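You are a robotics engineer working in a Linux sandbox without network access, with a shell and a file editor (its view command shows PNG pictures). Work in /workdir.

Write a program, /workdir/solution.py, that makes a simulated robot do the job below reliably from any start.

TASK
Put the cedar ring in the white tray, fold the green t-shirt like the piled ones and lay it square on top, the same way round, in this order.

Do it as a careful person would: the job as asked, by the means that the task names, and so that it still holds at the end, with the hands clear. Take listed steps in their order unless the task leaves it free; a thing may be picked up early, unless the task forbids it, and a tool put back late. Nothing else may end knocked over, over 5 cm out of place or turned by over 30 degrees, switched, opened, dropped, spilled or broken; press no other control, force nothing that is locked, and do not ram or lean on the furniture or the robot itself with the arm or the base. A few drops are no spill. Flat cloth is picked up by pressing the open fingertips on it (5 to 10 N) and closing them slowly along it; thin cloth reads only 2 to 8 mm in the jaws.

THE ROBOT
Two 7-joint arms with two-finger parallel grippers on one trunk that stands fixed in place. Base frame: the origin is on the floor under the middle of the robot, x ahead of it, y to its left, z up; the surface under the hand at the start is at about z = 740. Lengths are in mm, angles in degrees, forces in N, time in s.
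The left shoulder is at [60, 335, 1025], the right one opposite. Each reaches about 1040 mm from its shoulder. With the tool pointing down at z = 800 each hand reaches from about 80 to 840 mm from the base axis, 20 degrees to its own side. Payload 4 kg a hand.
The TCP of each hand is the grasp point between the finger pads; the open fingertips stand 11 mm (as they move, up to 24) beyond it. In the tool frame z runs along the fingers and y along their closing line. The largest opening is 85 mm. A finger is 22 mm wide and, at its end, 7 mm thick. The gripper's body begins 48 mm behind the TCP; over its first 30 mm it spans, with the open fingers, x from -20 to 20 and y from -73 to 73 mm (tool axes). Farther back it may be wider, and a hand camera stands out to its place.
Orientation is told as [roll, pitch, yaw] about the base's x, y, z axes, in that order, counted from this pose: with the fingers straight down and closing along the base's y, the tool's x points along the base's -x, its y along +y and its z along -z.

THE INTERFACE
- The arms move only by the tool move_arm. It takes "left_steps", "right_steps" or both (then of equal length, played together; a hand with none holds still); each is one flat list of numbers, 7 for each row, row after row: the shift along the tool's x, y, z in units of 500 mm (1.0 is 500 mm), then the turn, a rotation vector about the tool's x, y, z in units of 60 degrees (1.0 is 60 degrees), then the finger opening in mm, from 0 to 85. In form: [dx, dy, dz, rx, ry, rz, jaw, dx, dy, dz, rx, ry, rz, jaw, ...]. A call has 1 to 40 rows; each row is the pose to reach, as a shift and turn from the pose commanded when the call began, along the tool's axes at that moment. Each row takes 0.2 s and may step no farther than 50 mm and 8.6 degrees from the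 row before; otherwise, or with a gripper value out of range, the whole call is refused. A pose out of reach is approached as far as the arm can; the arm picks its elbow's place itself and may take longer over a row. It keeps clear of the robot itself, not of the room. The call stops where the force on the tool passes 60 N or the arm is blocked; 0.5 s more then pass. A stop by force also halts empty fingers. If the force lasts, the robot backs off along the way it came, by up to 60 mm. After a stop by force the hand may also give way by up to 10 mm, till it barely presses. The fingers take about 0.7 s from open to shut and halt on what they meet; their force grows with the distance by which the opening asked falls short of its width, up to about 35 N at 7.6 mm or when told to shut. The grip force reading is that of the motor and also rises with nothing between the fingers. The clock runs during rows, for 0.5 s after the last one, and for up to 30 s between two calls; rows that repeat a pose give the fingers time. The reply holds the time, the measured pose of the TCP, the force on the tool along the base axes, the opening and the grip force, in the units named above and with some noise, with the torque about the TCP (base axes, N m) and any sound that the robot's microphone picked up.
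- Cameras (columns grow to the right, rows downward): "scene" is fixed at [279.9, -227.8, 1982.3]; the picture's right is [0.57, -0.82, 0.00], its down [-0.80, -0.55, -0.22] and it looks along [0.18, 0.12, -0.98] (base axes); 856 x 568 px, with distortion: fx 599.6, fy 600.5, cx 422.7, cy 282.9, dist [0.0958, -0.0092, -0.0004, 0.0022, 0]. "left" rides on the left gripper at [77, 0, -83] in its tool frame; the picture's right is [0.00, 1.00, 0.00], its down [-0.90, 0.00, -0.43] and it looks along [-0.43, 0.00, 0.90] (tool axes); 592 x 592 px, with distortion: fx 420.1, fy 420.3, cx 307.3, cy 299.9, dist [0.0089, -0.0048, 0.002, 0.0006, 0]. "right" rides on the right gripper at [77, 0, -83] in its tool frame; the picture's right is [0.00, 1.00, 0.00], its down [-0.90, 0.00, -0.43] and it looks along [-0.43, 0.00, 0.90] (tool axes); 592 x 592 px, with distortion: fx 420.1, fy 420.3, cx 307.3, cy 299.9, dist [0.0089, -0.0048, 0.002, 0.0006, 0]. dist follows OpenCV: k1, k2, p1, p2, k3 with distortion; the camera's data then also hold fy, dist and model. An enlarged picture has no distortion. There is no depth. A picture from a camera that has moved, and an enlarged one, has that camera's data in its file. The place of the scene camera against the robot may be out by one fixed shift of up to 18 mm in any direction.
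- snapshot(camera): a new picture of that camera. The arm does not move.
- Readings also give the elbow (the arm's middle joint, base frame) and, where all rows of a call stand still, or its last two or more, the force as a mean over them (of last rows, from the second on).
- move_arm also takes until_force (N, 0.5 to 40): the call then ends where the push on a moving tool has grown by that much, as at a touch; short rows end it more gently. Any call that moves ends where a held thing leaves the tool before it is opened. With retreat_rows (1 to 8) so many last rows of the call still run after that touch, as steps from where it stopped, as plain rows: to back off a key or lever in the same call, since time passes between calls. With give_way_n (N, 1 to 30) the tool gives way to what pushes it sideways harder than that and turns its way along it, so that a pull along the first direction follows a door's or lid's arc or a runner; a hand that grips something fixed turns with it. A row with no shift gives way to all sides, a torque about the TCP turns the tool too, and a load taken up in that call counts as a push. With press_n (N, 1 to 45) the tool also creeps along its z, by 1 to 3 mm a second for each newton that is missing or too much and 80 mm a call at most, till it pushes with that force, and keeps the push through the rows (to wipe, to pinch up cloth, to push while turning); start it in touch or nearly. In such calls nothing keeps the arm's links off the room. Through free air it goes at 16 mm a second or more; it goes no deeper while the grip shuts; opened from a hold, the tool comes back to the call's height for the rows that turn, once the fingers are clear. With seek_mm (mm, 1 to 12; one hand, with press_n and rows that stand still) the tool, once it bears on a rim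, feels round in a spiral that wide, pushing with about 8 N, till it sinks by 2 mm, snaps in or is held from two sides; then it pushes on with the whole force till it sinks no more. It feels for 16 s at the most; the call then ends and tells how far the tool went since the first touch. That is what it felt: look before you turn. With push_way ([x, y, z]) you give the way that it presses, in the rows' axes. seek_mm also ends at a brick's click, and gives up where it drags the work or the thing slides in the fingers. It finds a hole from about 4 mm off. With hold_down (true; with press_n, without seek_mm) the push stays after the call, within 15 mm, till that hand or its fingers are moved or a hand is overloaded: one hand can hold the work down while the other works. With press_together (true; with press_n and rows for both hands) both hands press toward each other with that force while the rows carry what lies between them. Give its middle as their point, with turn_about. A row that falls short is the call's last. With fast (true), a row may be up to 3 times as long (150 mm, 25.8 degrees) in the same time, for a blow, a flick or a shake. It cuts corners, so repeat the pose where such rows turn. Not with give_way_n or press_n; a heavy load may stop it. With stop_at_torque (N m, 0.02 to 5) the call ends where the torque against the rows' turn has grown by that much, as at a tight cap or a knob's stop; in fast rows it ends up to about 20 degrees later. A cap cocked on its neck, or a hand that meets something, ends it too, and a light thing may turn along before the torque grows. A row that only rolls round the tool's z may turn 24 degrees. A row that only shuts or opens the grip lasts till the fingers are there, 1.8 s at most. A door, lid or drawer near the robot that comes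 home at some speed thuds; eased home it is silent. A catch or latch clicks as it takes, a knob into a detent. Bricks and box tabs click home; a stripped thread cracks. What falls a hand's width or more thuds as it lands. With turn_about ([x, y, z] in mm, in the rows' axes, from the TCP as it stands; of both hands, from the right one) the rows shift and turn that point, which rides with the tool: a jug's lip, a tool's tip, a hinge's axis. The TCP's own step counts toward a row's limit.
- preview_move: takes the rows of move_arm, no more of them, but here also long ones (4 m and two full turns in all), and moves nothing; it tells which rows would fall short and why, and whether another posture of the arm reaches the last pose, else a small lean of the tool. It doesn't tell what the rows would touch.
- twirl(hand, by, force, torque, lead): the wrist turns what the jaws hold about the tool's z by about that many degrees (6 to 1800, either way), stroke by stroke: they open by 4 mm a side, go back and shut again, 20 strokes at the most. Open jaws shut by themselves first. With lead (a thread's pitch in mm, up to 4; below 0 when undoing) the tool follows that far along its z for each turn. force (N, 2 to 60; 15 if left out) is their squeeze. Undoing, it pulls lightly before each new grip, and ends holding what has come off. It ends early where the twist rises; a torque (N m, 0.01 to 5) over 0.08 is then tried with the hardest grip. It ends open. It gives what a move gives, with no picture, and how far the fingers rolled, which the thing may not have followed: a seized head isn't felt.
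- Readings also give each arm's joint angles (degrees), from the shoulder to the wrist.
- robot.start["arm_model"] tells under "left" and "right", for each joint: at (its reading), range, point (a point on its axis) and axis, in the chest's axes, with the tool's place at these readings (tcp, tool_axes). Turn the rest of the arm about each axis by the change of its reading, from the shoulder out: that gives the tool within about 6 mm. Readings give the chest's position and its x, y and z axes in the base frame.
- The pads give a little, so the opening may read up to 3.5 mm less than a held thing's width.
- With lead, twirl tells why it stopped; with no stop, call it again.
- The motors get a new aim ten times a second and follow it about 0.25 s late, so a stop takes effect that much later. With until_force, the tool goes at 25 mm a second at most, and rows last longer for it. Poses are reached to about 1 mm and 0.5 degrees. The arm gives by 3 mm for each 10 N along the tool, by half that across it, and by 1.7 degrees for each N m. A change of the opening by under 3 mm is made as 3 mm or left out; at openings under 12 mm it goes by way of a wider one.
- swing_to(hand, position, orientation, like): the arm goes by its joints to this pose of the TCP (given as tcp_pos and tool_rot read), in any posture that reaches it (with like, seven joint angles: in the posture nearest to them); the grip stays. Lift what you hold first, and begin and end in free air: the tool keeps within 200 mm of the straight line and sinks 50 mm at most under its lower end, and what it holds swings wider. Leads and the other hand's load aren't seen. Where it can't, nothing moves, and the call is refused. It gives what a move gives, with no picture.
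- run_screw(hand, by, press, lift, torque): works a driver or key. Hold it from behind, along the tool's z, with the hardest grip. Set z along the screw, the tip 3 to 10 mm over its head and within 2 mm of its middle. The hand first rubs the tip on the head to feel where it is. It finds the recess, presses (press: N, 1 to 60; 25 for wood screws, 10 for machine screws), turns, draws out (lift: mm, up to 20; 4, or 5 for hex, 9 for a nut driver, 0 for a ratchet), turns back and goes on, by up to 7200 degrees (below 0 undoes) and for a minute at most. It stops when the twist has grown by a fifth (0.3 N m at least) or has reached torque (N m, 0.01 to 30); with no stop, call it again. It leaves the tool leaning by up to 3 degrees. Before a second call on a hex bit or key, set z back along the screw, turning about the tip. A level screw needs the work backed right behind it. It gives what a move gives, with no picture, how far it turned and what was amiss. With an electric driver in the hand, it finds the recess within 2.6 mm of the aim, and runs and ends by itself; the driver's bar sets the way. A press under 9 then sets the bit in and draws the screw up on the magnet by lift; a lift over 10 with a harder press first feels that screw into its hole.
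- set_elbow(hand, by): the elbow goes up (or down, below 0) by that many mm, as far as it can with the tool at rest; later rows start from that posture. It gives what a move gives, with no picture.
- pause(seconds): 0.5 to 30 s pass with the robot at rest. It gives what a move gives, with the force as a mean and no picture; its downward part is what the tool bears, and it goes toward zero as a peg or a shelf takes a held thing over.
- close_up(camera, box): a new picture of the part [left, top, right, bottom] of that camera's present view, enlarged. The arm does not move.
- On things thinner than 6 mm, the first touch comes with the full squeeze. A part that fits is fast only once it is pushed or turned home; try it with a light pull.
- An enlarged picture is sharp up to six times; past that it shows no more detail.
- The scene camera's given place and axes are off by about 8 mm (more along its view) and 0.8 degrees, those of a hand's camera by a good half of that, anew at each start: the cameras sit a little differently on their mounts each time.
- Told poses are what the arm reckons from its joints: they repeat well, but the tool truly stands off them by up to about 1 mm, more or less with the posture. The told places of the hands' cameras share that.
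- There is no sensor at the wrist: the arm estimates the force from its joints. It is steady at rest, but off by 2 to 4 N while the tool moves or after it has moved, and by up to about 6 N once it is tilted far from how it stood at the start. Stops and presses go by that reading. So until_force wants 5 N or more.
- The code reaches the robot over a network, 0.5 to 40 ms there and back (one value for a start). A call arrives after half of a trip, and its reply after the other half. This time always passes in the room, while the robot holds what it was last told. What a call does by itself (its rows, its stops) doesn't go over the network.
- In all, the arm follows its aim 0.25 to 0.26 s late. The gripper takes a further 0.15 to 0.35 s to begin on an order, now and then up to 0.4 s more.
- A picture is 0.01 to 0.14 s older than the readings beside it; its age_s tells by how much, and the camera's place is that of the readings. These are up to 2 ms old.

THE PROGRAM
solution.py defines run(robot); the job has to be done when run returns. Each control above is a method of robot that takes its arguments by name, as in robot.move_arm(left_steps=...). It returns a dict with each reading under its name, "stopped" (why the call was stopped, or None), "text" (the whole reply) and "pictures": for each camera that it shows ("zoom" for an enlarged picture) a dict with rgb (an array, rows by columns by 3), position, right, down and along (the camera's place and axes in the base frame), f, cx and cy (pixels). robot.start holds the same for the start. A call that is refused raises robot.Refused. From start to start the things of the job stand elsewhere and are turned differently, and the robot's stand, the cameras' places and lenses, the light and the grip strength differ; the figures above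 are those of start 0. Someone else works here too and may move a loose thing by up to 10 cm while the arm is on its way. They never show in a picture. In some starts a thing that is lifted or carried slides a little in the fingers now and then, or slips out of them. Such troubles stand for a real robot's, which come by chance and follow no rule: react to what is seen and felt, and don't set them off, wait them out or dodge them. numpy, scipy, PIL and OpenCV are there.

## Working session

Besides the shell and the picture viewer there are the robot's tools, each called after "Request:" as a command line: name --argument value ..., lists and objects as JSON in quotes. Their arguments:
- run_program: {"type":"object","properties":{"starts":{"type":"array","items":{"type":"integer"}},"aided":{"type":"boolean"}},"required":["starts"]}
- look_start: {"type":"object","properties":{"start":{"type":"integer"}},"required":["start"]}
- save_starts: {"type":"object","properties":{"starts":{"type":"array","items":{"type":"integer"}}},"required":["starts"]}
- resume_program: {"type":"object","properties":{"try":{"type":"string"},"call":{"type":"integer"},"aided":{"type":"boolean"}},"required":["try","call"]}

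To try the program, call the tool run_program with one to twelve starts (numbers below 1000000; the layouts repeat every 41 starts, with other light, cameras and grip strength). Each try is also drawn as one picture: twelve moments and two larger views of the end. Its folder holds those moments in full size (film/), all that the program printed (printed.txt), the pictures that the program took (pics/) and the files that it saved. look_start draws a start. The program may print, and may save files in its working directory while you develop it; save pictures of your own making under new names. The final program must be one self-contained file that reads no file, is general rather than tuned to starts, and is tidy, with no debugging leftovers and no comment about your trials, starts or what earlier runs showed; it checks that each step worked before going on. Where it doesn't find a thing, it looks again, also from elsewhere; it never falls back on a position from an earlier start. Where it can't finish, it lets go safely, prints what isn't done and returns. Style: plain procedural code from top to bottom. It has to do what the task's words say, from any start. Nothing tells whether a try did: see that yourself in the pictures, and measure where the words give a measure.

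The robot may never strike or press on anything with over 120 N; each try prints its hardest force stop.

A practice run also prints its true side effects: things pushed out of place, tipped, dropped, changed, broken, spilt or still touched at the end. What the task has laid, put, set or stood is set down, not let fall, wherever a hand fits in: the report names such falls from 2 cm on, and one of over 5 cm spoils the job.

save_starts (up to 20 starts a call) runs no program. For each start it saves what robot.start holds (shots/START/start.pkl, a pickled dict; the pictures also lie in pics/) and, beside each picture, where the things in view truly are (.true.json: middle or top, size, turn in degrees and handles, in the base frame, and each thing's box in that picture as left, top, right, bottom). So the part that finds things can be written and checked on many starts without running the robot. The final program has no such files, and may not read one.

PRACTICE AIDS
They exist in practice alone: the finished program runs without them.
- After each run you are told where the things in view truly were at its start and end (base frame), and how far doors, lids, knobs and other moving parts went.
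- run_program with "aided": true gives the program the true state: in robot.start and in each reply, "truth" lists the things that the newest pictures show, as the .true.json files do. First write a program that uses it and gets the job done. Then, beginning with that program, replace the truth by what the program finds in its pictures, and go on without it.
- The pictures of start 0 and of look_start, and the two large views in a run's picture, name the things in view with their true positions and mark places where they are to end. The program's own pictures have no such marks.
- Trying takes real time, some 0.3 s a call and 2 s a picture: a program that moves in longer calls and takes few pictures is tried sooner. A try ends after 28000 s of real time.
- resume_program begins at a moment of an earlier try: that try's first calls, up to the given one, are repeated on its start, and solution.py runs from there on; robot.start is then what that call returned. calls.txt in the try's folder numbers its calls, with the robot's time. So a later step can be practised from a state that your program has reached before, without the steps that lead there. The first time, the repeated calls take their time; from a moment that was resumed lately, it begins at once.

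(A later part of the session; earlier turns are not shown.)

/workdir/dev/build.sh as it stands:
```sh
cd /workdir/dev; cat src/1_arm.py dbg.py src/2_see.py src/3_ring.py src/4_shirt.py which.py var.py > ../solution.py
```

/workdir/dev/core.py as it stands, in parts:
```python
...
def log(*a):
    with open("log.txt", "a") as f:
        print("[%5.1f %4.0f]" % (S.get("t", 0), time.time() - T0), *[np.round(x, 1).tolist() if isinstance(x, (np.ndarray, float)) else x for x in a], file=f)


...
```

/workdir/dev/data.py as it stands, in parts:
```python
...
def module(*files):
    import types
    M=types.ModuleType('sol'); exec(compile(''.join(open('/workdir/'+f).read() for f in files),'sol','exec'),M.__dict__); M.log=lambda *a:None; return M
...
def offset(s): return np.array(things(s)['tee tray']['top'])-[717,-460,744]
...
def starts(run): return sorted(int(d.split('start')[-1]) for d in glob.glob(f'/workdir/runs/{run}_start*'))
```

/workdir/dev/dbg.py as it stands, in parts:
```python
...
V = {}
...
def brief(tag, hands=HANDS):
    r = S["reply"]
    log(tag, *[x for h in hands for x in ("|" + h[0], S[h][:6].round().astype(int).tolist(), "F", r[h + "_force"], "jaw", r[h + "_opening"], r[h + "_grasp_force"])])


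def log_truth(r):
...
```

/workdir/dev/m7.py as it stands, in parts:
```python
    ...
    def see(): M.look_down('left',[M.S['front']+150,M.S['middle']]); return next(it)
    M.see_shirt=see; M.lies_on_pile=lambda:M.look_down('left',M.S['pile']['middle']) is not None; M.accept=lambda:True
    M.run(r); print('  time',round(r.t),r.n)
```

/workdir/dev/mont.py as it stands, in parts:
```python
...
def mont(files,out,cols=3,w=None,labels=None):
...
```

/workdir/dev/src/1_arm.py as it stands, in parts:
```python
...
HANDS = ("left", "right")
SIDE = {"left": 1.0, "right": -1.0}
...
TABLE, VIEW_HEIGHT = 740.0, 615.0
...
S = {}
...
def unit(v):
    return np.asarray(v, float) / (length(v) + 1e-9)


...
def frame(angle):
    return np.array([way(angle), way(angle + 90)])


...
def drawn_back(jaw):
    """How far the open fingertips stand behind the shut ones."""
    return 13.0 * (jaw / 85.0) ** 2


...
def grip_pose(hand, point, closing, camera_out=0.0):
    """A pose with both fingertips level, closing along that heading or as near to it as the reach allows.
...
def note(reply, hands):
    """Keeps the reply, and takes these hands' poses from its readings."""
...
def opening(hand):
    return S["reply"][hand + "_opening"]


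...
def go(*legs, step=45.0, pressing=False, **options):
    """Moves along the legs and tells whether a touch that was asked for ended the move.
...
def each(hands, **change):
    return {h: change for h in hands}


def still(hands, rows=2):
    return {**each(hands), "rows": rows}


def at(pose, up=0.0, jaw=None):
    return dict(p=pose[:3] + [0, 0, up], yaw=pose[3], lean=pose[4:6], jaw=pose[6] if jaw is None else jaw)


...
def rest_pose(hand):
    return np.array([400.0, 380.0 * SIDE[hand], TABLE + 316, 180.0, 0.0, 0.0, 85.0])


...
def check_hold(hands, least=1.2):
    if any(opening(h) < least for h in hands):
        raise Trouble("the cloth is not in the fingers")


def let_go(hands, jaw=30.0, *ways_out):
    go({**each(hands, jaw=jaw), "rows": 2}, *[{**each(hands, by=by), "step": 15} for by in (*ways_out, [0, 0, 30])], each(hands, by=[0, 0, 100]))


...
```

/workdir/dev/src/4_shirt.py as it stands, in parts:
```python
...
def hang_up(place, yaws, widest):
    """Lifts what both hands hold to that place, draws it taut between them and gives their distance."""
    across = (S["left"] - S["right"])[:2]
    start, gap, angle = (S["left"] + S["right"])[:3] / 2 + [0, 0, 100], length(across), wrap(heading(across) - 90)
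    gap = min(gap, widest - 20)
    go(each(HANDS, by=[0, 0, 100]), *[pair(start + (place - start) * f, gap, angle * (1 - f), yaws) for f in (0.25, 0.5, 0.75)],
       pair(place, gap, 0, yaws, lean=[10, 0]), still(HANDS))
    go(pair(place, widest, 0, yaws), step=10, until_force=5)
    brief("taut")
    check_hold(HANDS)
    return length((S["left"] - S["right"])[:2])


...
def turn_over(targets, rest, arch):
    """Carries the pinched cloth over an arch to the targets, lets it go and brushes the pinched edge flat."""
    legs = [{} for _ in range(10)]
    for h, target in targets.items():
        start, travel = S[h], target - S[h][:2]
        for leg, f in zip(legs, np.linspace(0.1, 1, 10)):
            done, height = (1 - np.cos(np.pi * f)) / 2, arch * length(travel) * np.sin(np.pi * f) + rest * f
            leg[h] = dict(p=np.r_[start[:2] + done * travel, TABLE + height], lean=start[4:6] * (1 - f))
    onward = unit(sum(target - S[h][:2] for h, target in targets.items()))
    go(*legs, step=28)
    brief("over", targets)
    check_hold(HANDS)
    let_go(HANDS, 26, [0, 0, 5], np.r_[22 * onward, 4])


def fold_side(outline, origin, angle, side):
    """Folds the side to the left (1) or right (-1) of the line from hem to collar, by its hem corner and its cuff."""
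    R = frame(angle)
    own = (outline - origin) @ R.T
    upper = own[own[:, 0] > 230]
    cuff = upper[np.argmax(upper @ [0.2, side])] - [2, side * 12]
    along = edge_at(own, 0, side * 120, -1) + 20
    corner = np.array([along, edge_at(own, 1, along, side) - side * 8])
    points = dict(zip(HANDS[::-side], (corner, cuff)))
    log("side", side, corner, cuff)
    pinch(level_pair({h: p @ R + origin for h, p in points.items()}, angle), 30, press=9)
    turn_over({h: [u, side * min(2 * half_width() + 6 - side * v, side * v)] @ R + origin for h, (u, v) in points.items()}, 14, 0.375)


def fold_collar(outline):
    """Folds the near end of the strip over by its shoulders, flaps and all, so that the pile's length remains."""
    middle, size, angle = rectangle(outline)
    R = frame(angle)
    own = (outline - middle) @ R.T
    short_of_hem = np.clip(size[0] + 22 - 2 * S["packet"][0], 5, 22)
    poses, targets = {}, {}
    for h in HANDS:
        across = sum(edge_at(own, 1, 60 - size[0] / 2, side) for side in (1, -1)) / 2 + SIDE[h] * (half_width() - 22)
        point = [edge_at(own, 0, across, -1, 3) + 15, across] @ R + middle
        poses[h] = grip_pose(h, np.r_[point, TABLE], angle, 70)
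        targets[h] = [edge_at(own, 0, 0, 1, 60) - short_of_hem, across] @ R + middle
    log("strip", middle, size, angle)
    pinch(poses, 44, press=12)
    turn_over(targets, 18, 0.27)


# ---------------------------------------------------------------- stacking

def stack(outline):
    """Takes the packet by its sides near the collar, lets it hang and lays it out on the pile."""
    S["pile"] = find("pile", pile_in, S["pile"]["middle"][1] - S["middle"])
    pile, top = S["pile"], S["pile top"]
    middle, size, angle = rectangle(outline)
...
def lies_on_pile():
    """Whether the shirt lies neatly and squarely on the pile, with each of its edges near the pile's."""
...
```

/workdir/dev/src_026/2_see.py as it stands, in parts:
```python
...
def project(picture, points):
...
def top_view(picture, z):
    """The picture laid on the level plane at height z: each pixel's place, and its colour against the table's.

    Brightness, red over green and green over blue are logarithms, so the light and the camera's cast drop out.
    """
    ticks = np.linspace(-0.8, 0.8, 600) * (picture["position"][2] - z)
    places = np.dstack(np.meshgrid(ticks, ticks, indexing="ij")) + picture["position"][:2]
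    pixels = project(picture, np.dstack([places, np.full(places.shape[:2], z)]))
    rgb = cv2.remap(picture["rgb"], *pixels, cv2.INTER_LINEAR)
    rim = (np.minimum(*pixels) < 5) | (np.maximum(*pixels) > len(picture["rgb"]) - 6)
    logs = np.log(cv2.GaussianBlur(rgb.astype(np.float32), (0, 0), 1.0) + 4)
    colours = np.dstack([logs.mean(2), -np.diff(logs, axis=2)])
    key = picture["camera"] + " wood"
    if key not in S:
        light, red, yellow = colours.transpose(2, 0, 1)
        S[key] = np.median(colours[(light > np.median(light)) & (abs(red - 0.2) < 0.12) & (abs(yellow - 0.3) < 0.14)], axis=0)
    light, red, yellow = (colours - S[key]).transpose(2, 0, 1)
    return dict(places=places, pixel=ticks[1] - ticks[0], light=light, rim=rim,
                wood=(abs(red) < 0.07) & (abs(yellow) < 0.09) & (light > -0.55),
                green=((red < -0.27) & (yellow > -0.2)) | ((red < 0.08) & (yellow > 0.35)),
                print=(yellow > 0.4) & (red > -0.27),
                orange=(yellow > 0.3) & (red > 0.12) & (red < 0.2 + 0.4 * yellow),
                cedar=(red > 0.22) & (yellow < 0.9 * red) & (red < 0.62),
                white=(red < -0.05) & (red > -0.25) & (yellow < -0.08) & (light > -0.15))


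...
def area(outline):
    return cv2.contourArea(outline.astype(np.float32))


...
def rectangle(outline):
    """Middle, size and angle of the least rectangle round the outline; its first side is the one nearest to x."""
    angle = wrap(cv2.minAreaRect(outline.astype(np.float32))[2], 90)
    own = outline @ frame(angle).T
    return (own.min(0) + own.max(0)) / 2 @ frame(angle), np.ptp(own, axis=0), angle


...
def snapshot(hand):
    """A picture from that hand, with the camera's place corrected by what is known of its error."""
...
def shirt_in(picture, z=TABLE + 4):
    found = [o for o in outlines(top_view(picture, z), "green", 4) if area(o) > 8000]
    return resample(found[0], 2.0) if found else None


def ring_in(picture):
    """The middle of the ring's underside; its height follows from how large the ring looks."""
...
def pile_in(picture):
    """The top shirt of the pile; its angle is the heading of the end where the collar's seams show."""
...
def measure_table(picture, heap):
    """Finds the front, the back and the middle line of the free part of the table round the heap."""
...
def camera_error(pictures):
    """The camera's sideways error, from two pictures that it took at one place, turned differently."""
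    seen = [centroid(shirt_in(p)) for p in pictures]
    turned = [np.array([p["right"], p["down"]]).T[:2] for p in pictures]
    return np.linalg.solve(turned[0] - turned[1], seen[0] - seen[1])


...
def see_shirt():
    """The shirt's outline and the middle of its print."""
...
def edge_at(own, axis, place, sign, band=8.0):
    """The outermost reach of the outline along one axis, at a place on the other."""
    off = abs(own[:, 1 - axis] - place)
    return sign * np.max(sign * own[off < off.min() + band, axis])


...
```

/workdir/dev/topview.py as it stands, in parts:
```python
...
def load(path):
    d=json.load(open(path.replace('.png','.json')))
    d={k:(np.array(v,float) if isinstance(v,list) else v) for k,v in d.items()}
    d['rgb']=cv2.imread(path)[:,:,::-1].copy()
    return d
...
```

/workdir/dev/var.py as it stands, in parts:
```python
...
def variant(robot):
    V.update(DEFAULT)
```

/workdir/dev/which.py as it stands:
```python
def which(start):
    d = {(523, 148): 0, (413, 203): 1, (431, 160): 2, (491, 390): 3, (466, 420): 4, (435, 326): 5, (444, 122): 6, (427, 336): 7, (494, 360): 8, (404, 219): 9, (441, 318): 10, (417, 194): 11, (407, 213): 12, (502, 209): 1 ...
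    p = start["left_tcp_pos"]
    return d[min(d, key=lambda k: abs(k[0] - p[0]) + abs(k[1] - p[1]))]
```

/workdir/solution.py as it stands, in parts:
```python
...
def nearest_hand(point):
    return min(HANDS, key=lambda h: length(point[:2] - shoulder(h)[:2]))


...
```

View /workdir/dev/t1.png

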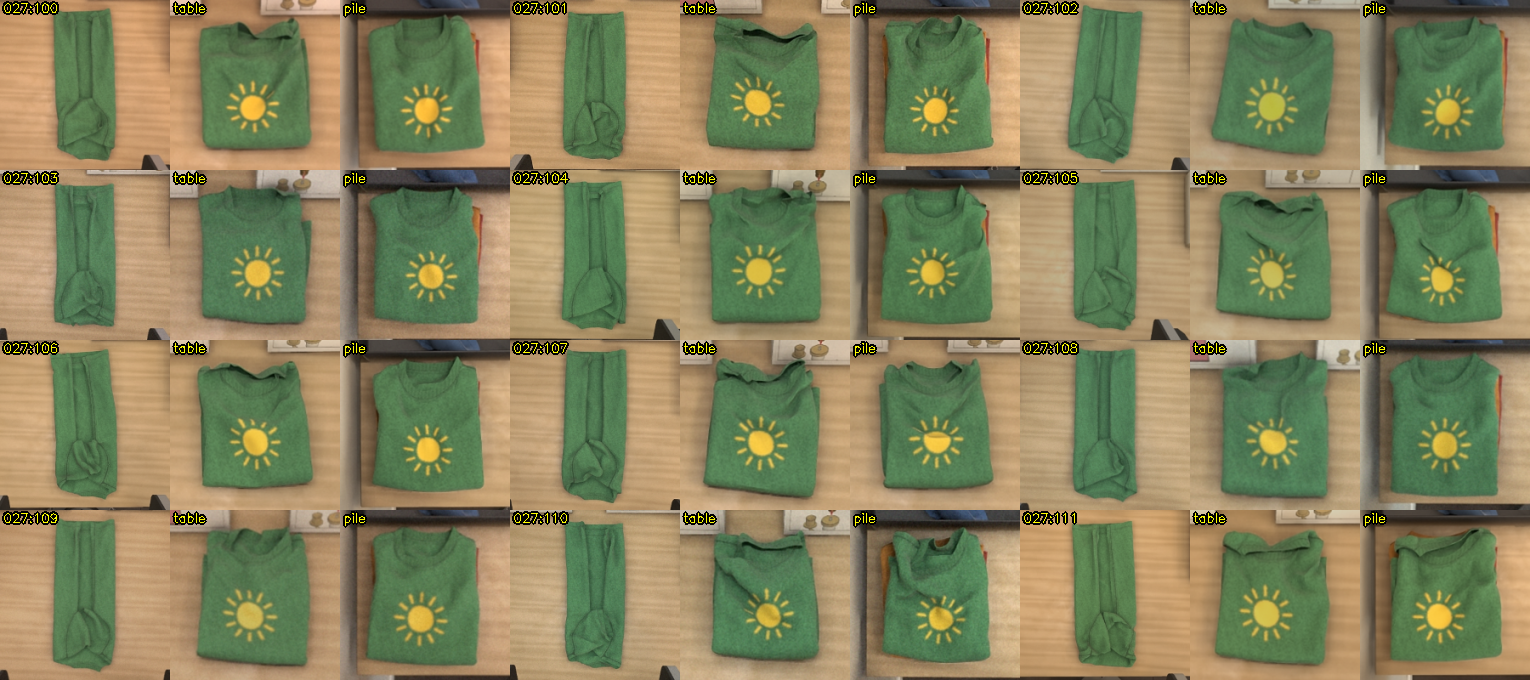

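View /workdir/dev/t2.png

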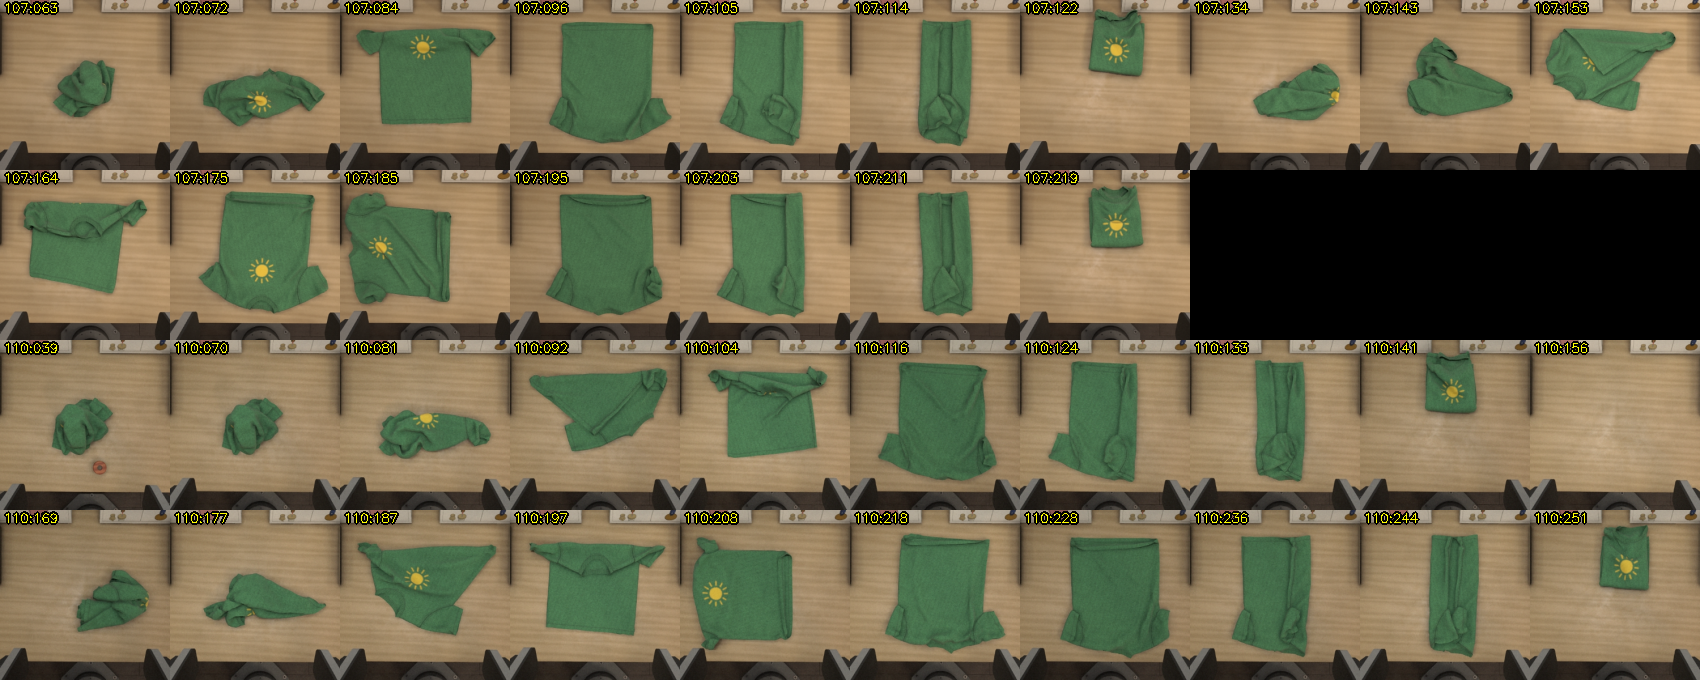

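```bash
cd /workdir/dev; cat > wd.py <<'E'
"""how yellow the wood round the shirt and the plain cloth get"""
from data import *
M=module('dev/src/1_arm.py','dev/src/2_see.py')
for run in sys.argv[1].split(','):
  for s in starts(run):
    M.S.clear(); F=[f for f in sorted(glob.glob(f'/workdir/runs/{run}_start{s}/pics/*_left.png')) if '000_' not in f]
    p=load(F[0]); p['camera']='left'; M.top_view(p,744); A=[];B=[]
    for f in F[8:22]:
        p=load(f); p['camera']='left'
        if p['position'][2]<1250: continue
        o=M.shirt_in(p,750)
        if o is None: continue
        ticks=np.linspace(-0.8,0.8,600)*(p['position'][2]-750); P=np.dstack(np.meshgrid(ticks,ticks,indexing='ij'))+p['position'][:2]; px=ticks[1]-ticks[0]
        rgb=cv2.remap(p['rgb'],*M.project(p,np.dstack([P,np.full((600,600),750)])),cv2.INTER_LINEAR)
        logs=np.log(cv2.GaussianBlur(rgb.astype(np.float32),(0,0),1.0)+4); C=np.dstack([logs.mean(2),-np.diff(logs,axis=2)])-M.S['left wood']
        m=cv2.fillPoly(np.zeros((600,600),np.uint8),[np.int32(((o-P[0,0])/px)[:,::-1])],1)
        ring=(cv2.dilate(m,np.ones((15,15)))>0)&(m==0)&(C[...,1]<.08)&(C[...,1]>-.3)
        inner=(cv2.erode(m,np.ones((11,11)))>0)
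        A.append(np.percentile(C[ring][:,2],99.5))
        B.append(int((inner&(C[...,2]>.2)&(C[...,1]>-.3)&(C[...,1]<.1)).sum()*px*px))
    print(run,s,np.round(A,2).tolist(),B)
E
python wd.py 027 | sed 's/\(\.[0-9][0-9]\)[0-9]*/\1/g'; grep -n snapshot ../runs/027_start111/calls.txt | tail -4;  grep -n snapshot ../runs/027_start101/calls.txt | tail -4
```

```text
027 100 [0.02, 0.02, 0.05, 0.05, 0.05, 0.05, 0.05, 0.10] [0, 3428, 3096, 0, 0, 0, 3176, 3638]
027 101 [0.05, 0.03, 0.05, 0.05, 0.05, 0.05, 0.05, 0.25] [0, 3112, 2988, 0, 0, 0, 3072, 3295]
027 102 [0.02, 0.03, 0.05, 0.05, 0.05, 0.05, 0.03, 0.18] [0, 3238, 2908, 0, 0, 0, 3476, 3814]
027 103 [0.02, 0.02, 0.05, 0.05, 0.05, 0.05, 0.07, 0.18] [0, 2961, 3166, 0, 0, 0, 3322, 3531]
027 104 [0.05, 0.05, 0.05, 0.05, 0.05, 0.05, 0.09, 0.23] [0, 3129, 0, 0, 0, 0, 3284, 3434]
027 105 [0.05, 0.05, 0.07, 0.07, 0.07, 0.07, 0.07, 0.21, 0.25, 0.25, 0.05] [33, 2983, 3304, 0, 0, 0, 3091, 3283, 3384, 0, 0]
027 106 [0.03, 0.03, 0.05, 0.05, 0.05, 0.05, 0.03, 0.18] [18, 3242, 2788, 0, 0, 0, 3021, 3322]
027 107 [0.02, 0.03, 0.05, 0.05, 0.05, 0.05, 0.03, 0.30, 0.03, 0.03, 0.05, 0.05, 0.03] [0, 2561, 3165, 0, 0, 0, 3228, 536, 0, 677, 0, 3220, 2670]
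027 108 [0.01, 0.02, 0.28, 0.05, 0.05, 0.03, 0.03, 0.15] [0, 3224, 2917, 0, 0, 0, 3144, 3787]
027 109 [0.05, 0.05, 0.07, 0.07, 0.07, 0.07, 0.07, 0.23] [0, 2739, 2859, 0, 0, 0, 3515, 4047]
027 110 [0.03, 0.02, 0.21, 0.05, 0.05, 0.05, 0.05, 0.05, 0.05, 0.31] [36, 18, 1498, 0, 57, 0, 0, 0, 2717, 3158]
027 111 [0.05, 0.05, 0.07, 0.07, 0.07, 0.07, 0.05, 0.25] [0, 3373, 3198, 0, 0, 0, 3355, 3620]
88:88 222.4 s snapshot
95:95 244.7 s snapshot
97:97 247.4 s snapshot
105:105 276.7 s snapshot
88:88 199.2 s snapshot
95:95 220.8 s snapshot
98:98 227.0 s snapshot
106:106 253.5 s snapshot
```

```bash
cd /workdir/dev; python - <<'E'
p='src/2_see.py'; s=open(p).read()
a='''((red < 0.08) & (yellow > 0.35)),
                print=(yellow > 0.4) & (red > -0.27),'''
assert a in s
s=s.replace(a,'''((red < 0.08) & (yellow > 0.3)),
                print=(yellow > 0.2) & (red > -0.3) & (red < 0.12),''')
open(p,'w').write(s)
E
cat > rc.py <<'E'
"""colours of ring and pile where they are found"""
from data import *
M=module('dev/src/1_arm.py','dev/src/2_see.py')
def col(p,z,xy,r0,r1):
    t=np.linspace(-r1,r1,41); P=np.dstack(np.meshgrid(t,t,indexing='ij')); d=np.linalg.norm(P,axis=2)
    rgb=cv2.remap(p['rgb'],*M.project(p,np.dstack([P+xy,np.full((41,41),z)])),cv2.INTER_LINEAR)
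    logs=np.log(rgb.astype(np.float32)+4); C=np.dstack([logs.mean(2),-np.diff(logs,axis=2)])-M.S[p['camera']+' wood']
    return np.median(C[(d>r0)&(d<r1)],0)[1:]
for run in sys.argv[1].split(','):
  for s in starts(run):
    M.S.clear(); off=offset(s%41); M.S.update({'front':335+off[0],'back':833+off[0],'pile top':782}); R=[];Q=[]
    for f in [f for f in sorted(glob.glob(f'/workdir/runs/{run}_start{s}/pics/*.png')) if '000_' not in f and 'scene' not in f][:16]:
        p=load(f); p['camera']='left' if 'left' in f else 'right'
        r=M.ring_in(p)
        if r is not None: R.append(col(p,r[2]+16,r[:2],13,20))
        if p['position'][2]>1250:
            q=M.pile_in(p)
            if q: Q.append(col(p,782,q['middle']+[0,60],0,25))
    print(run,s,'ring',' '.join('%.2f/%.2f'%tuple(c) for c in R),'| pile',' '.join('%.2f/%.2f'%tuple(c) for c in Q))
E
python rc.py 027,026
```

```text
027 100 ring 0.34/0.02 0.38/0.08 0.34/0.01 0.37/0.07 0.38/0.08 0.39/0.07 0.39/0.06 | pile 0.23/0.41 0.23/0.41 0.23/0.41
027 101 ring 0.40/0.09 0.34/0.02 0.39/0.09 0.35/0.04 0.40/0.08 0.38/0.06 0.37/0.05 | pile 0.24/0.41 0.24/0.43 0.24/0.41
027 102 ring 0.33/0.02 0.37/0.06 0.34/0.03 0.37/0.07 0.38/0.07 0.37/0.07 0.37/0.06 | pile 0.23/0.42 0.23/0.40 0.23/0.42
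027 103 ring 0.35/0.02 0.37/0.05 0.38/0.08 0.35/0.02 0.36/0.04 0.39/0.08 0.37/0.04 0.37/0.04 | pile 0.25/0.41 0.24/0.41 0.24/0.42
027 104 ring 0.34/0.03 0.41/0.14 0.33/0.03 0.37/0.10 0.41/0.13 0.37/0.09 0.37/0.09 | pile 0.24/0.42 0.23/0.42 0.24/0.43
027 105 ring 0.33/0.05 0.43/0.18 0.32/0.05 0.35/0.11 0.41/0.15 0.35/0.11 0.35/0.11 | pile 0.22/0.44 0.22/0.44 0.22/0.44
027 106 ring 0.35/0.02 0.39/0.10 0.33/0.02 0.37/0.06 0.40/0.09 0.36/0.04 0.36/0.04 | pile 0.24/0.42 0.23/0.42 0.23/0.42
027 107 ring 0.35/0.01 0.42/0.18 0.34/0.02 0.38/0.07 0.41/0.10 0.37/0.06 0.38/0.06 | pile 0.25/0.41 0.25/0.41 0.25/0.41
027 108 ring 0.34/0.00 0.39/0.09 0.34/0.01 0.38/0.06 0.41/0.10 0.40/0.11 0.40/0.07 0.34/0.01 0.40/0.09 0.39/0.06 | pile 0.24/0.39
027 109 ring 0.33/0.04 0.41/0.11 0.34/0.07 0.40/0.11 0.35/0.08 0.36/0.08 | pile 0.22/0.44 0.22/0.44 0.22/0.44 0.22/0.44
027 110 ring 0.34/0.02 0.34/0.02 0.42/0.14 0.33/0.02 0.36/0.07 0.41/0.12 0.37/0.06 0.37/0.06 | pile 0.24/0.42 0.24/0.42 0.24/0.43 0.24/0.43
027 111 ring 0.34/0.03 0.41/0.12 0.33/0.04 0.36/0.09 0.40/0.09 0.37/0.09 0.37/0.08 | pile 0.23/0.43 0.22/0.44 0.22/0.44
026 0 ring 0.39/0.08 0.36/0.02 0.38/0.07 0.37/0.03 0.38/0.07 0.37/0.05 0.37/0.05 | pile 0.25/0.42 0.25/0.41 0.24/0.41
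026 2 ring 0.34/0.01 0.43/0.22 0.34/0.00 0.39/0.07 0.42/0.15 0.37/0.06 0.37/0.07 | pile 0.25/0.42 0.24/0.41 0.24/0.42
026 3 ring 0.34/0.02 0.39/0.10 0.33/0.02 0.37/0.07 0.39/0.08 0.37/0.05 0.37/0.06 | pile 0.24/0.41 0.24/0.43 0.24/0.42
026 4 ring 0.33/0.01 0.42/0.18 0.33/0.02 0.35/0.07 0.40/0.10 0.35/0.05 0.35/0.05 | pile 0.24/0.41 0.24/0.41 0.24/0.42
026 6 ring 0.39/0.09 0.34/0.02 0.38/0.08 0.35/0.04 0.40/0.10 0.37/0.07 0.37/0.07 | pile 0.24/0.42 0.24/0.42 0.24/0.42
026 7 ring 0.34/0.01 0.41/0.12 0.35/0.02 0.36/0.05 0.40/0.08 0.37/0.04 0.37/0.05 | pile 0.25/0.42 0.24/0.41 0.24/0.42
026 8 ring 0.34/0.03 0.42/0.16 0.34/0.04 0.34/0.08 0.40/0.11 0.35/0.07 0.35/0.07 | pile 0.24/0.44 0.23/0.44 0.23/0.44
026 9 ring 0.35/0.01 0.34/-0.01 0.35/0.03 0.35/0.01 0.39/0.07 0.38/0.06 0.38/0.06 0.38/0.06 | pile 0.24/0.39 0.24/0.40 0.24/0.40
026 11 ring 0.34/0.02 0.39/0.12 0.32/0.01 0.36/0.07 0.38/0.13 0.38/0.10 0.37/0.06 0.37/0.06 | pile 0.23/0.43 0.23/0.43 0.23/0.43
026 13 ring 0.33/0.03 0.41/0.14 0.33/0.05 0.36/0.09 0.41/0.13 0.36/0.09 0.36/0.09 | pile 0.23/0.44 0.23/0.44 0.23/0.44
026 14 ring 0.34/0.03 0.40/0.10 0.33/0.02 0.36/0.07 0.40/0.09 0.36/0.06 0.36/0.06 | pile 0.24/0.44 0.24/0.44 0.24/0.43
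026 23 ring 0.33/0.04 0.44/0.18 0.32/0.04 0.36/0.09 0.42/0.13 0.36/0.09 0.35/0.08 | pile 0.23/0.44 0.22/0.44 0.22/0.44
```

```bash
cd /workdir/dev; cat > mkres.py <<'E'
"""mkres.py RUN_START:CALL,... FILE -> solution.py that resumes any of those moments and runs job() from FILE"""
import subprocess,pickle,os
from data import *
def know(run,s):
    M=module('dev/src/1_arm.py','dev/src/2_see.py'); P=[]
    for f in [f for f in sorted(glob.glob(f'/workdir/runs/{run}_start{s}/pics/*_left.png')) if '000_' not in f]:
        P.append(dict(load(f),camera='left'))
        if len(P)>16: break
    M.shirt_in(P[0]); e=M.camera_error(P[1:3]); M.S['pile top']=782
    for p in P: p['position']=p['position']-e*(.5+.5*(p['position'][2]-740)/615)@[p['right'],p['down']]
    M.measure_table(P[3],M.shirt_in(P[3])); pile=[q for q in (M.pile_in(p) for p in P if p['position'][2]>1250) if q][-1]
    return dict(front=float(M.S['front']),back=float(M.S['back']),middle=float(M.S['middle']),error=e.tolist(),pm=pile['middle'].tolist(),ps=pile['size'].tolist(),pa=float(pile['angle']),start=s)
K={}
for item in sys.argv[1].split(','):
    name,call=item.split(':'); run,s=name.split('_')
    t=float([l for l in open(f'/workdir/runs/{run}_start{s}/calls.txt') if l.split()[0]==call][0].split()[1])
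    K[t]=know(run,int(s))
subprocess.run(['sh','/workdir/dev/build.sh'])
open('/workdir/solution.py','a').write(f'''

KNOW = {K!r}


def peek():
    log_truth(S["robot"].snapshot(camera="scene"))


def run(robot):
    S.clear()
    S.update({{h: np.array([0, 0, 0, 180.0, 0, 0, 85.0]) for h in HANDS}}, robot=robot, setbacks=0)
    note(robot.start, HANDS)
    variant(robot)
    k = KNOW[min(KNOW, key=lambda t: abs(t - robot.start["t"]))]
    S.update({{"front": k["front"], "back": k["back"], "middle": k["middle"], "left error": np.array(k["error"]), "pile top": 782.0, "start": k["start"]}})
    S["pile"] = dict(middle=np.array(k["pm"]), size=np.array(k["ps"]), angle=k["pa"])
    S["packet"] = S["pile"]["size"] + [12, 10]
    for h in HANDS:
        S[h][6] = min(opening(h), 85)
    try:
        job()
    except Trouble as trouble:
        log("trouble", trouble)


'''+open(sys.argv[2]).read()); print(K)
E
cat > j1.py <<'E'
def stroke(outline, z, back=65, on=12, jaw=40):
    middle, size, angle = rectangle(outline)
    R = frame(angle)
    end = edge_at((outline - middle) @ R.T, 0, 0, 1, 60)
    hand = nearest_hand(middle)
    a, b = [grip_pose(hand, np.r_[[end + d, 0] @ R + middle, TABLE + z - drawn_back(jaw)], angle + 90) for d in (-back, on)]
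    go({h: at(a, 100, jaw) if h == hand else at(rest_pose(h)) for h in HANDS}, {hand: at(a, 20, jaw)}, {hand: at(a, 0, jaw), "step": 10}, still([hand]))
    brief("down", [hand])
    go({hand: at(b, 0, jaw), "step": 12}, still([hand]))
    brief("stroked", [hand])
    go({hand: at(b, 100, jaw)})


def job():
    for z in (30, 22, 15):
        outline, mark = see_shirt()
        log("packet", *rectangle(outline))
        stroke(outline, z)
    outline, mark = see_shirt()
    log("packet", *rectangle(outline))
E
python mkres.py 027_111:95,027_101:95 j1.py
```

```text
{244.7: {'front': 382.0387303227278, 'back': 886.1330743322653, 'middle': 85.62038526347091, 'error': [-2.249574629909076, -3.276100264742579], 'pm': [532.2458661360864, 560.6640973238096], 'ps': [212.57338109069673, 174.9839091051175], 'pa': 1.6846705675125122, 'start': 111}, 220.8: {'front': 284.93541807670607, 'back': 785.9647917750276, 'middle': -71.65488517990109, 'error': [-1.8102435935920318, -4.3236895758218825], 'pm': [433.8131339376051, 410.47527260186365], 'ps': [211.0412102787392, 174.26737051026487], 'pa': 1.8476003408432007, 'start': 101}}
```

Request:
resume_program --try "027_start111" --call 95 --aided true

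```text
start 111: the program ran to its end; ended at 277 s after 15 calls; force stops 0; side effects: none; picture: runs/028_start111/film.png
truly, at the start (base frame, mm): cedar ring middle [535.0, 555.0, 790.0], turned -81.0 degrees; tee tray top [767.0, -360.0, 744.0], turned -90.0 degrees; green t-shirt middle [612.0, 86.0, 772.0], its own corners (two of the hem, then the upper outer ends) [[691.0, 90.0, 741.0], [619.0, 81.0, 741.0], [563.0, 184.0, 741.0], [667.0, 9.0, 741.0]], the middle of its top edge [528.0, 108.0, 745.0], 20% lying open; folded orange t-shirt middle [536.0, 560.0, 771.0], turned -89.0 degrees; cedar block middle [495.0, -385.0, 779.0], turned -73.0 degrees; folded red t-shirt middle [535.0, 552.0, 750.0], turned -91.0 degrees; brush middle [570.0, -385.0, 784.0], turned -88.0 degrees; folded grey shorts middle [536.0, -382.0, 763.0], turned -89.0 degrees
truly, at the end (base frame, mm): cedar ring middle [742.0, -368.0, 752.0], turned -75.0 degrees; tee tray top [767.0, -360.0, 744.0], turned -90.0 degrees; green t-shirt middle [808.0, 48.0, 754.0], its own corners (two of the hem, then the upper outer ends) [[868.0, 41.0, 752.0], [857.0, 9.0, 748.0], [816.0, 70.0, 766.0], [868.0, 54.0, 760.0]], the middle of its top edge [945.0, 30.0, 762.0], 28% lying open; candelabra leaflet middle [1004.0, -185.0, 873.0], turned -90.0 degrees; box leaflet middle [979.0, 345.0, 873.0], turned -90.0 degrees; cedar block middle [495.0, -385.0, 779.0], turned -73.0 degrees; brush middle [570.0, -385.0, 784.0], turned -88.0 degrees; folded grey shorts middle [536.0, -382.0, 763.0], turned -89.0 degrees; folded black shorts middle [523.0, -392.0, 747.0], turned -91.0 degrees; white tray middle [767.0, -360.0, 765.0], turned -90.0 degrees
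```

```bash
cd /workdir/dev; cut -c1-200 ../runs/028_start111/log.txt; cat > last.py <<'E'
"""last.py RUN_START[,..] width: every straight-down look at a packet in these runs"""
from data import *
from mont import mont
M=module('dev/src/1_arm.py','dev/src/2_see.py'); ims=[];ls=[]
for name in sys.argv[1].split(','):
    run,s=name.split('_'); M.S.clear()
    for f in [f for f in sorted(glob.glob(f'/workdir/runs/{run}_start{s}/pics/*_left.png')) if '000_' not in f]:
        p=dict(load(f),camera='left')
        if p['position'][2]<1250: continue
        z=760+42*(p['position'][1]-offset(int(s)%41)[1]>350); o=M.shirt_in(p,z)
        if o is None: continue
        c,size,a=M.rectangle(o)
        if size.max()>300 or M.area(o)<.75*size.prod(): continue
        t=np.linspace(150,-150,260); G=np.dstack(np.meshgrid(t,t,indexing='ij'))+c
        pic=cv2.remap(p['rgb'],*M.project(p,np.dstack([G,np.full((260,260),z)])),cv2.INTER_CUBIC)[...,::-1].astype(np.float32)
        ims.append(np.clip(pic*125/np.median(pic[70:190,70:190,1]),0,255).astype(np.uint8)); ls.append(f'{name} %.0fx%.0f'%tuple(size))
mont(ims,'t.png',int(sys.argv[3]) if len(sys.argv)>3 else min(6,len(ims)),int(sys.argv[2]) if len(sys.argv)>2 else 260,ls)
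E
python last.py 028_111
```

```text
[246.2  867]   pic 1 tee [[823, 50, 753], [820, 16, 749], [763, 67, 765], [817, 61, 763]] neck [825.0, 39.0, 772.0] open 0.2 top 778.0 corners [[860, 114], [664, 136], [644, -37], [844, -42]]
[246.2  867] packet [763.6, 35.1] [228.0, 187.3] -4.6
[250.4  878] down |l [813, 30, 767, 175, 20, -2] F [-2.4, 2.1, 1.8] jaw 40.3 0.0
[252.7  892] stroked |l [889, 25, 767, 170, 34, -6] F [-2.4, 0.6, 0.8] jaw 40.3 0.0
[257.6  907]   pic 2 tee [[823, 50, 752], [820, 16, 750], [763, 66, 765], [817, 61, 762]] neck [865.0, 39.0, 769.0] open 0.3 top 780.0 corners [[863, 114], [664, 136], [645, -37], [862, -31]]
[257.6  908] packet [770.9, 34.8] [242.3, 186.6] -4.9
[262.4  922] down |l [827, 29, 760, 175, 22, -2] F [-0.7, 0.6, 0.9] jaw 40.3 0.0
[264.7  937] stroked |l [903, 24, 760, 167, 35, -8] F [-2.4, 0.0, 0.9] jaw 40.3 0.1
[269.1  954]   pic 3 tee [[834, 48, 752], [830, 14, 748], [777, 66, 766], [830, 59, 761]] neck [910.0, 39.0, 750.0] open 0.3 top 777.0 corners [[896, 99], [680, 139], [667, -39], [878, -37]]
[269.1  955] packet [795.0, 35.5] [256.3, 187.5] -6.1
[273.4  964] down |l [858, 30, 753, 172, 28, -4] F [-1.1, 2.6, 1.0] jaw 39.6 0.1
[275.8  982] stroked |l [919, 6, 755, 163, 39, -13] F [-33.6, -0.8, 10.4] jaw 44.4 13.2
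[277.1  991] !! stopped in row 3 (left hand): the held thing left the tool; the commanded pose is now the measured one [[21.1, 72.6, 5.6, 27.2, 0.9, 38.1, -8.5], [-18.3, 5.3, -10.6, 94.8, 1.0, 80.4, 7
[277.1  991] trouble stopped in row 3 (left hand): the held thing left the tool; the commanded pose is now the measured one
```

View /workdir/dev/t.png

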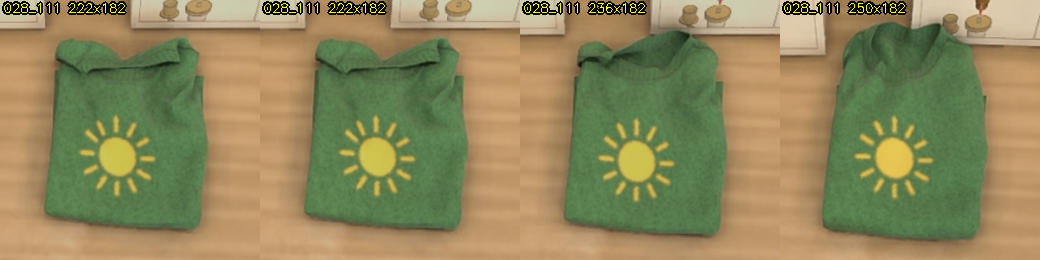

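```bash
cd /workdir/dev
python - <<'E'
s=open('j1.py').read()
s=s[:s.index('def job')]+'''def job():
    outline, mark = see_shirt()
    log("packet", *rectangle(outline))
    stroke(outline, 28, 55, 10, 85)
    outline, mark = see_shirt()
    stack(outline)
    log(lies_on_pile())
'''
open('j1.py','w').write(s)
E
python mkres.py 027_111:95,027_101:95 j1.py >/dev/null
```

```text
(no output)
```

Request:
resume_program --try "027_start111" --call 95 --aided true

```text
start 111: the program ran to its end; ended at 289 s after 17 calls; force stops 0; side effects: none; picture: runs/029_start111/film.png
truly, at the start (base frame, mm): cedar ring middle [535.0, 555.0, 790.0], turned -81.0 degrees; tee tray top [767.0, -360.0, 744.0], turned -90.0 degrees; green t-shirt middle [612.0, 86.0, 772.0], its own corners (two of the hem, then the upper outer ends) [[691.0, 90.0, 741.0], [619.0, 81.0, 741.0], [563.0, 184.0, 741.0], [667.0, 9.0, 741.0]], the middle of its top edge [528.0, 108.0, 745.0], 20% lying open; folded orange t-shirt middle [536.0, 560.0, 771.0], turned -89.0 degrees; cedar block middle [495.0, -385.0, 779.0], turned -73.0 degrees; folded red t-shirt middle [535.0, 552.0, 750.0], turned -91.0 degrees; brush middle [570.0, -385.0, 784.0], turned -88.0 degrees; folded grey shorts middle [536.0, -382.0, 763.0], turned -89.0 degrees
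truly, at the end (base frame, mm): cedar ring middle [742.0, -368.0, 752.0], turned -75.0 degrees; tee tray top [767.0, -360.0, 744.0], turned -90.0 degrees; green t-shirt middle [519.0, 559.0, 796.0], its own corners (two of the hem, then the upper outer ends) [[585.0, 579.0, 791.0], [583.0, 545.0, 792.0], [523.0, 581.0, 806.0], [580.0, 584.0, 801.0]], the middle of its top edge [646.0, 561.0, 791.0], 26% lying open; cedar block middle [495.0, -385.0, 779.0], turned -73.0 degrees; brush middle [570.0, -385.0, 784.0], turned -88.0 degrees; folded grey shorts middle [536.0, -382.0, 763.0], turned -89.0 degrees; folded black shorts middle [523.0, -392.0, 747.0], turned -91.0 degrees
```

```bash
cd /workdir/dev; cut -c1-200 ../runs/029_start111/log.txt; python last.py 029_111
```

```text
[246.2    4]   pic 1 tee [[823, 50, 753], [820, 16, 749], [763, 67, 765], [817, 61, 763]] neck [825.0, 39.0, 772.0] open 0.2 top 778.0 corners [[860, 114], [664, 136], [644, -37], [844, -42]]
[246.2    4] packet [763.3, 35.1] [228.2, 187.3] -4.6
[250.3   14] down |l [823, 30, 756, 175, 22, -2] F [-3.1, 2.2, 0.6] jaw 85.2 0.0
[252.5   28] stroked |l [887, 24, 755, 170, 31, -6] F [-2.5, 1.4, -0.3] jaw 85.2 0.0
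[256.6   37]   pic 2 tee [[824, 50, 753], [820, 17, 750], [764, 67, 765], [817, 61, 763]] neck [878.0, 42.0, 756.0] open 0.3 top 776.0 corners [[862, 115], [664, 136], [646, -37], [851, -42]]
[259.4   42]   pic 3 tee [[824, 50, 753], [820, 17, 750], [764, 67, 765], [817, 61, 763]] neck [878.0, 42.0, 756.0] open 0.3 top 776.0 corners [[862, 115], [664, 136], [646, -37], [851, -42]]
[259.4   42] pile [532.6, 560.1] [211.9, 175.5] 1.8 [25.899999618530273, 10.199999809265137]
[259.4   42] packet [770.7, 36.0] [242.2, 185.8] -4.2 along 39.5
[265.6   61] touch |l [815, 97, 739, 176, 15, -11] F [-3.3, 1.7, 6.5] jaw 62.9 1.5 |r [806, -25, 740, 176, 21, 8] F [-3.3, -0.7, 6.2] jaw 62.9 1.0
[268.9   99] shut [2.8 2.8] |l [815, 97, 738, 176, 15, -11] F [-4.4, -4.4, 9.1] jaw 8.4 36.0 |r [806, -25, 739, 176, 21, 8] F [-0.3, 6.8, 9.3] jaw 7.7 22.5
[276.1  176] hung |l [436, 607, 987, 181, 20, 0] F [-1.9, -5.1, 0.7] jaw 8.4 34.6 |r [434, 500, 988, 182, 19, 41] F [0.8, 6.6, 0.5] jaw 6.7 18.9
[279.4  217] placed |l [573, 614, 801, 182, 20, 0] F [-2.0, -5.3, 4.1] jaw 8.4 34.7 |r [573, 504, 803, 182, 26, 49] F [-0.5, 8.2, 3.0] jaw 6.7 19.0
[288.4  265]   pic 4 tee [[585, 579, 791], [583, 545, 792], [523, 581, 806], [580, 584, 801]] neck [646.0, 561.0, 791.0] open 0.3 top 824.0 corners [[629, 488], [621, 641], [421, 649], [422, 471]]
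[288.4  265] result [0.8, -4.4] [239.4, 185.9] -1.8
[288.4  265] False
```

View /workdir/dev/t.png

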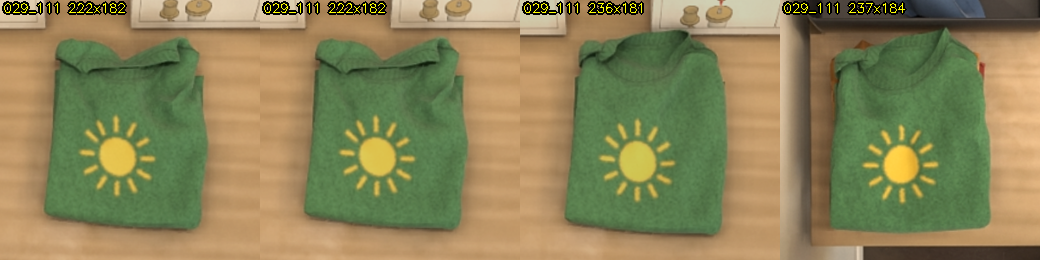

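```bash
cd /workdir/dev; python - <<'E'
p='src/4_shirt.py'; s=open(p).read()
def rep(a,b):
    global s
    assert s.count(a)==1,a
    s=s.replace(a,b)
rep('''    """Carries the pinched cloth over an arch to the targets, lets it go and brushes the pinched edge flat."""''','''    """Carries the pinched cloth over an arch to the targets."""''')
rep('''    onward = unit(sum(target - S[h][:2] for h, target in targets.items()))
''','')
rep('''    check_hold(HANDS)
    let_go(HANDS, 26, [0, 0, 5], np.r_[22 * onward, 4])
''','''    check_hold(HANDS)
''')
rep('''for h, (u, v) in points.items()}, 14, 0.375)
''','''for h, (u, v) in points.items()}, 14, 0.375)
    let_go(HANDS, 26, [0, 0, 5], np.r_[-22 * side * R[1], 4])
''')
rep('''    turn_over(targets, 18, 0.27)
''','''    turn_over(targets, 18, 0.27)

    def stroke(forward, inward, up):
        return {h: dict(p=np.r_[targets[h] + [forward, -SIDE[h] * inward] @ R, TABLE + up], jaw=0) for h in HANDS}

    go({**each(HANDS, jaw=26), "rows": 2}, {**each(HANDS, by=[0, 0, 45]), "step": 15})
    peek()
    go({**stroke(-45, V["in"], 60), "rows": 4}, stroke(-45, V["in"], V["z0"]), stroke(20, 0, V["z1"]), stroke(20, 0, 60), {**stroke(0, 0, 160), "step": 45}, step=12)
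''')
open(p,'w').write(s)
s=open('dbg.py').read()
s=s.replace('def peek():\n    pass','def peek():\n    log_truth(S["robot"].snapshot(camera="scene"))\n    S["pictures"] -= 1')
open('dbg.py','w').write(s)
E
cat > var.py <<'E'


DEFAULT = dict(reject=0)
A, B, C = {"in": 26, "z0": 34, "z1": 26}, {"in": 26, "z0": 27, "z1": 24}, {"in": 4, "z0": 31, "z1": 25}


def accept():
    return True


def variant(robot):
    global MOST_STEPS
    MOST_STEPS = 8
    V.update(DEFAULT)
    V.update([A, B, C][{13: 0, 23: 0, 6: 0, 7: 0, 14: 1, 9: 1, 2: 1, 3: 1}.get(which(robot.start), 2)])
    log("variant", V)
E
sh build.sh; python - <<'E'
import re
s=open('/workdir/dev/m7.py').read()
s=s.replace("M.accept=lambda:True","M.accept=lambda:True; M.peek=lambda:None\n    v=getattr(M,'variant',None)\n    if v: M.variant=lambda r:(v(r),setattr(M,'MOST_STEPS',40))")
open('/workdir/dev/m7.py','w').write(s)
E
python m7.py 13 3 6 8 23 2>&1 | tail
```

```text
13 [0. 0. 0.]
  time 268 98
3 [-100.  100.    0.]
  time 268 98
6 [-50. -50.   0.]
  time 267 98
8 [ 50. 150.   0.]
  time 267 97
23 [ 50. 100.   0.]
  time 271 98
```

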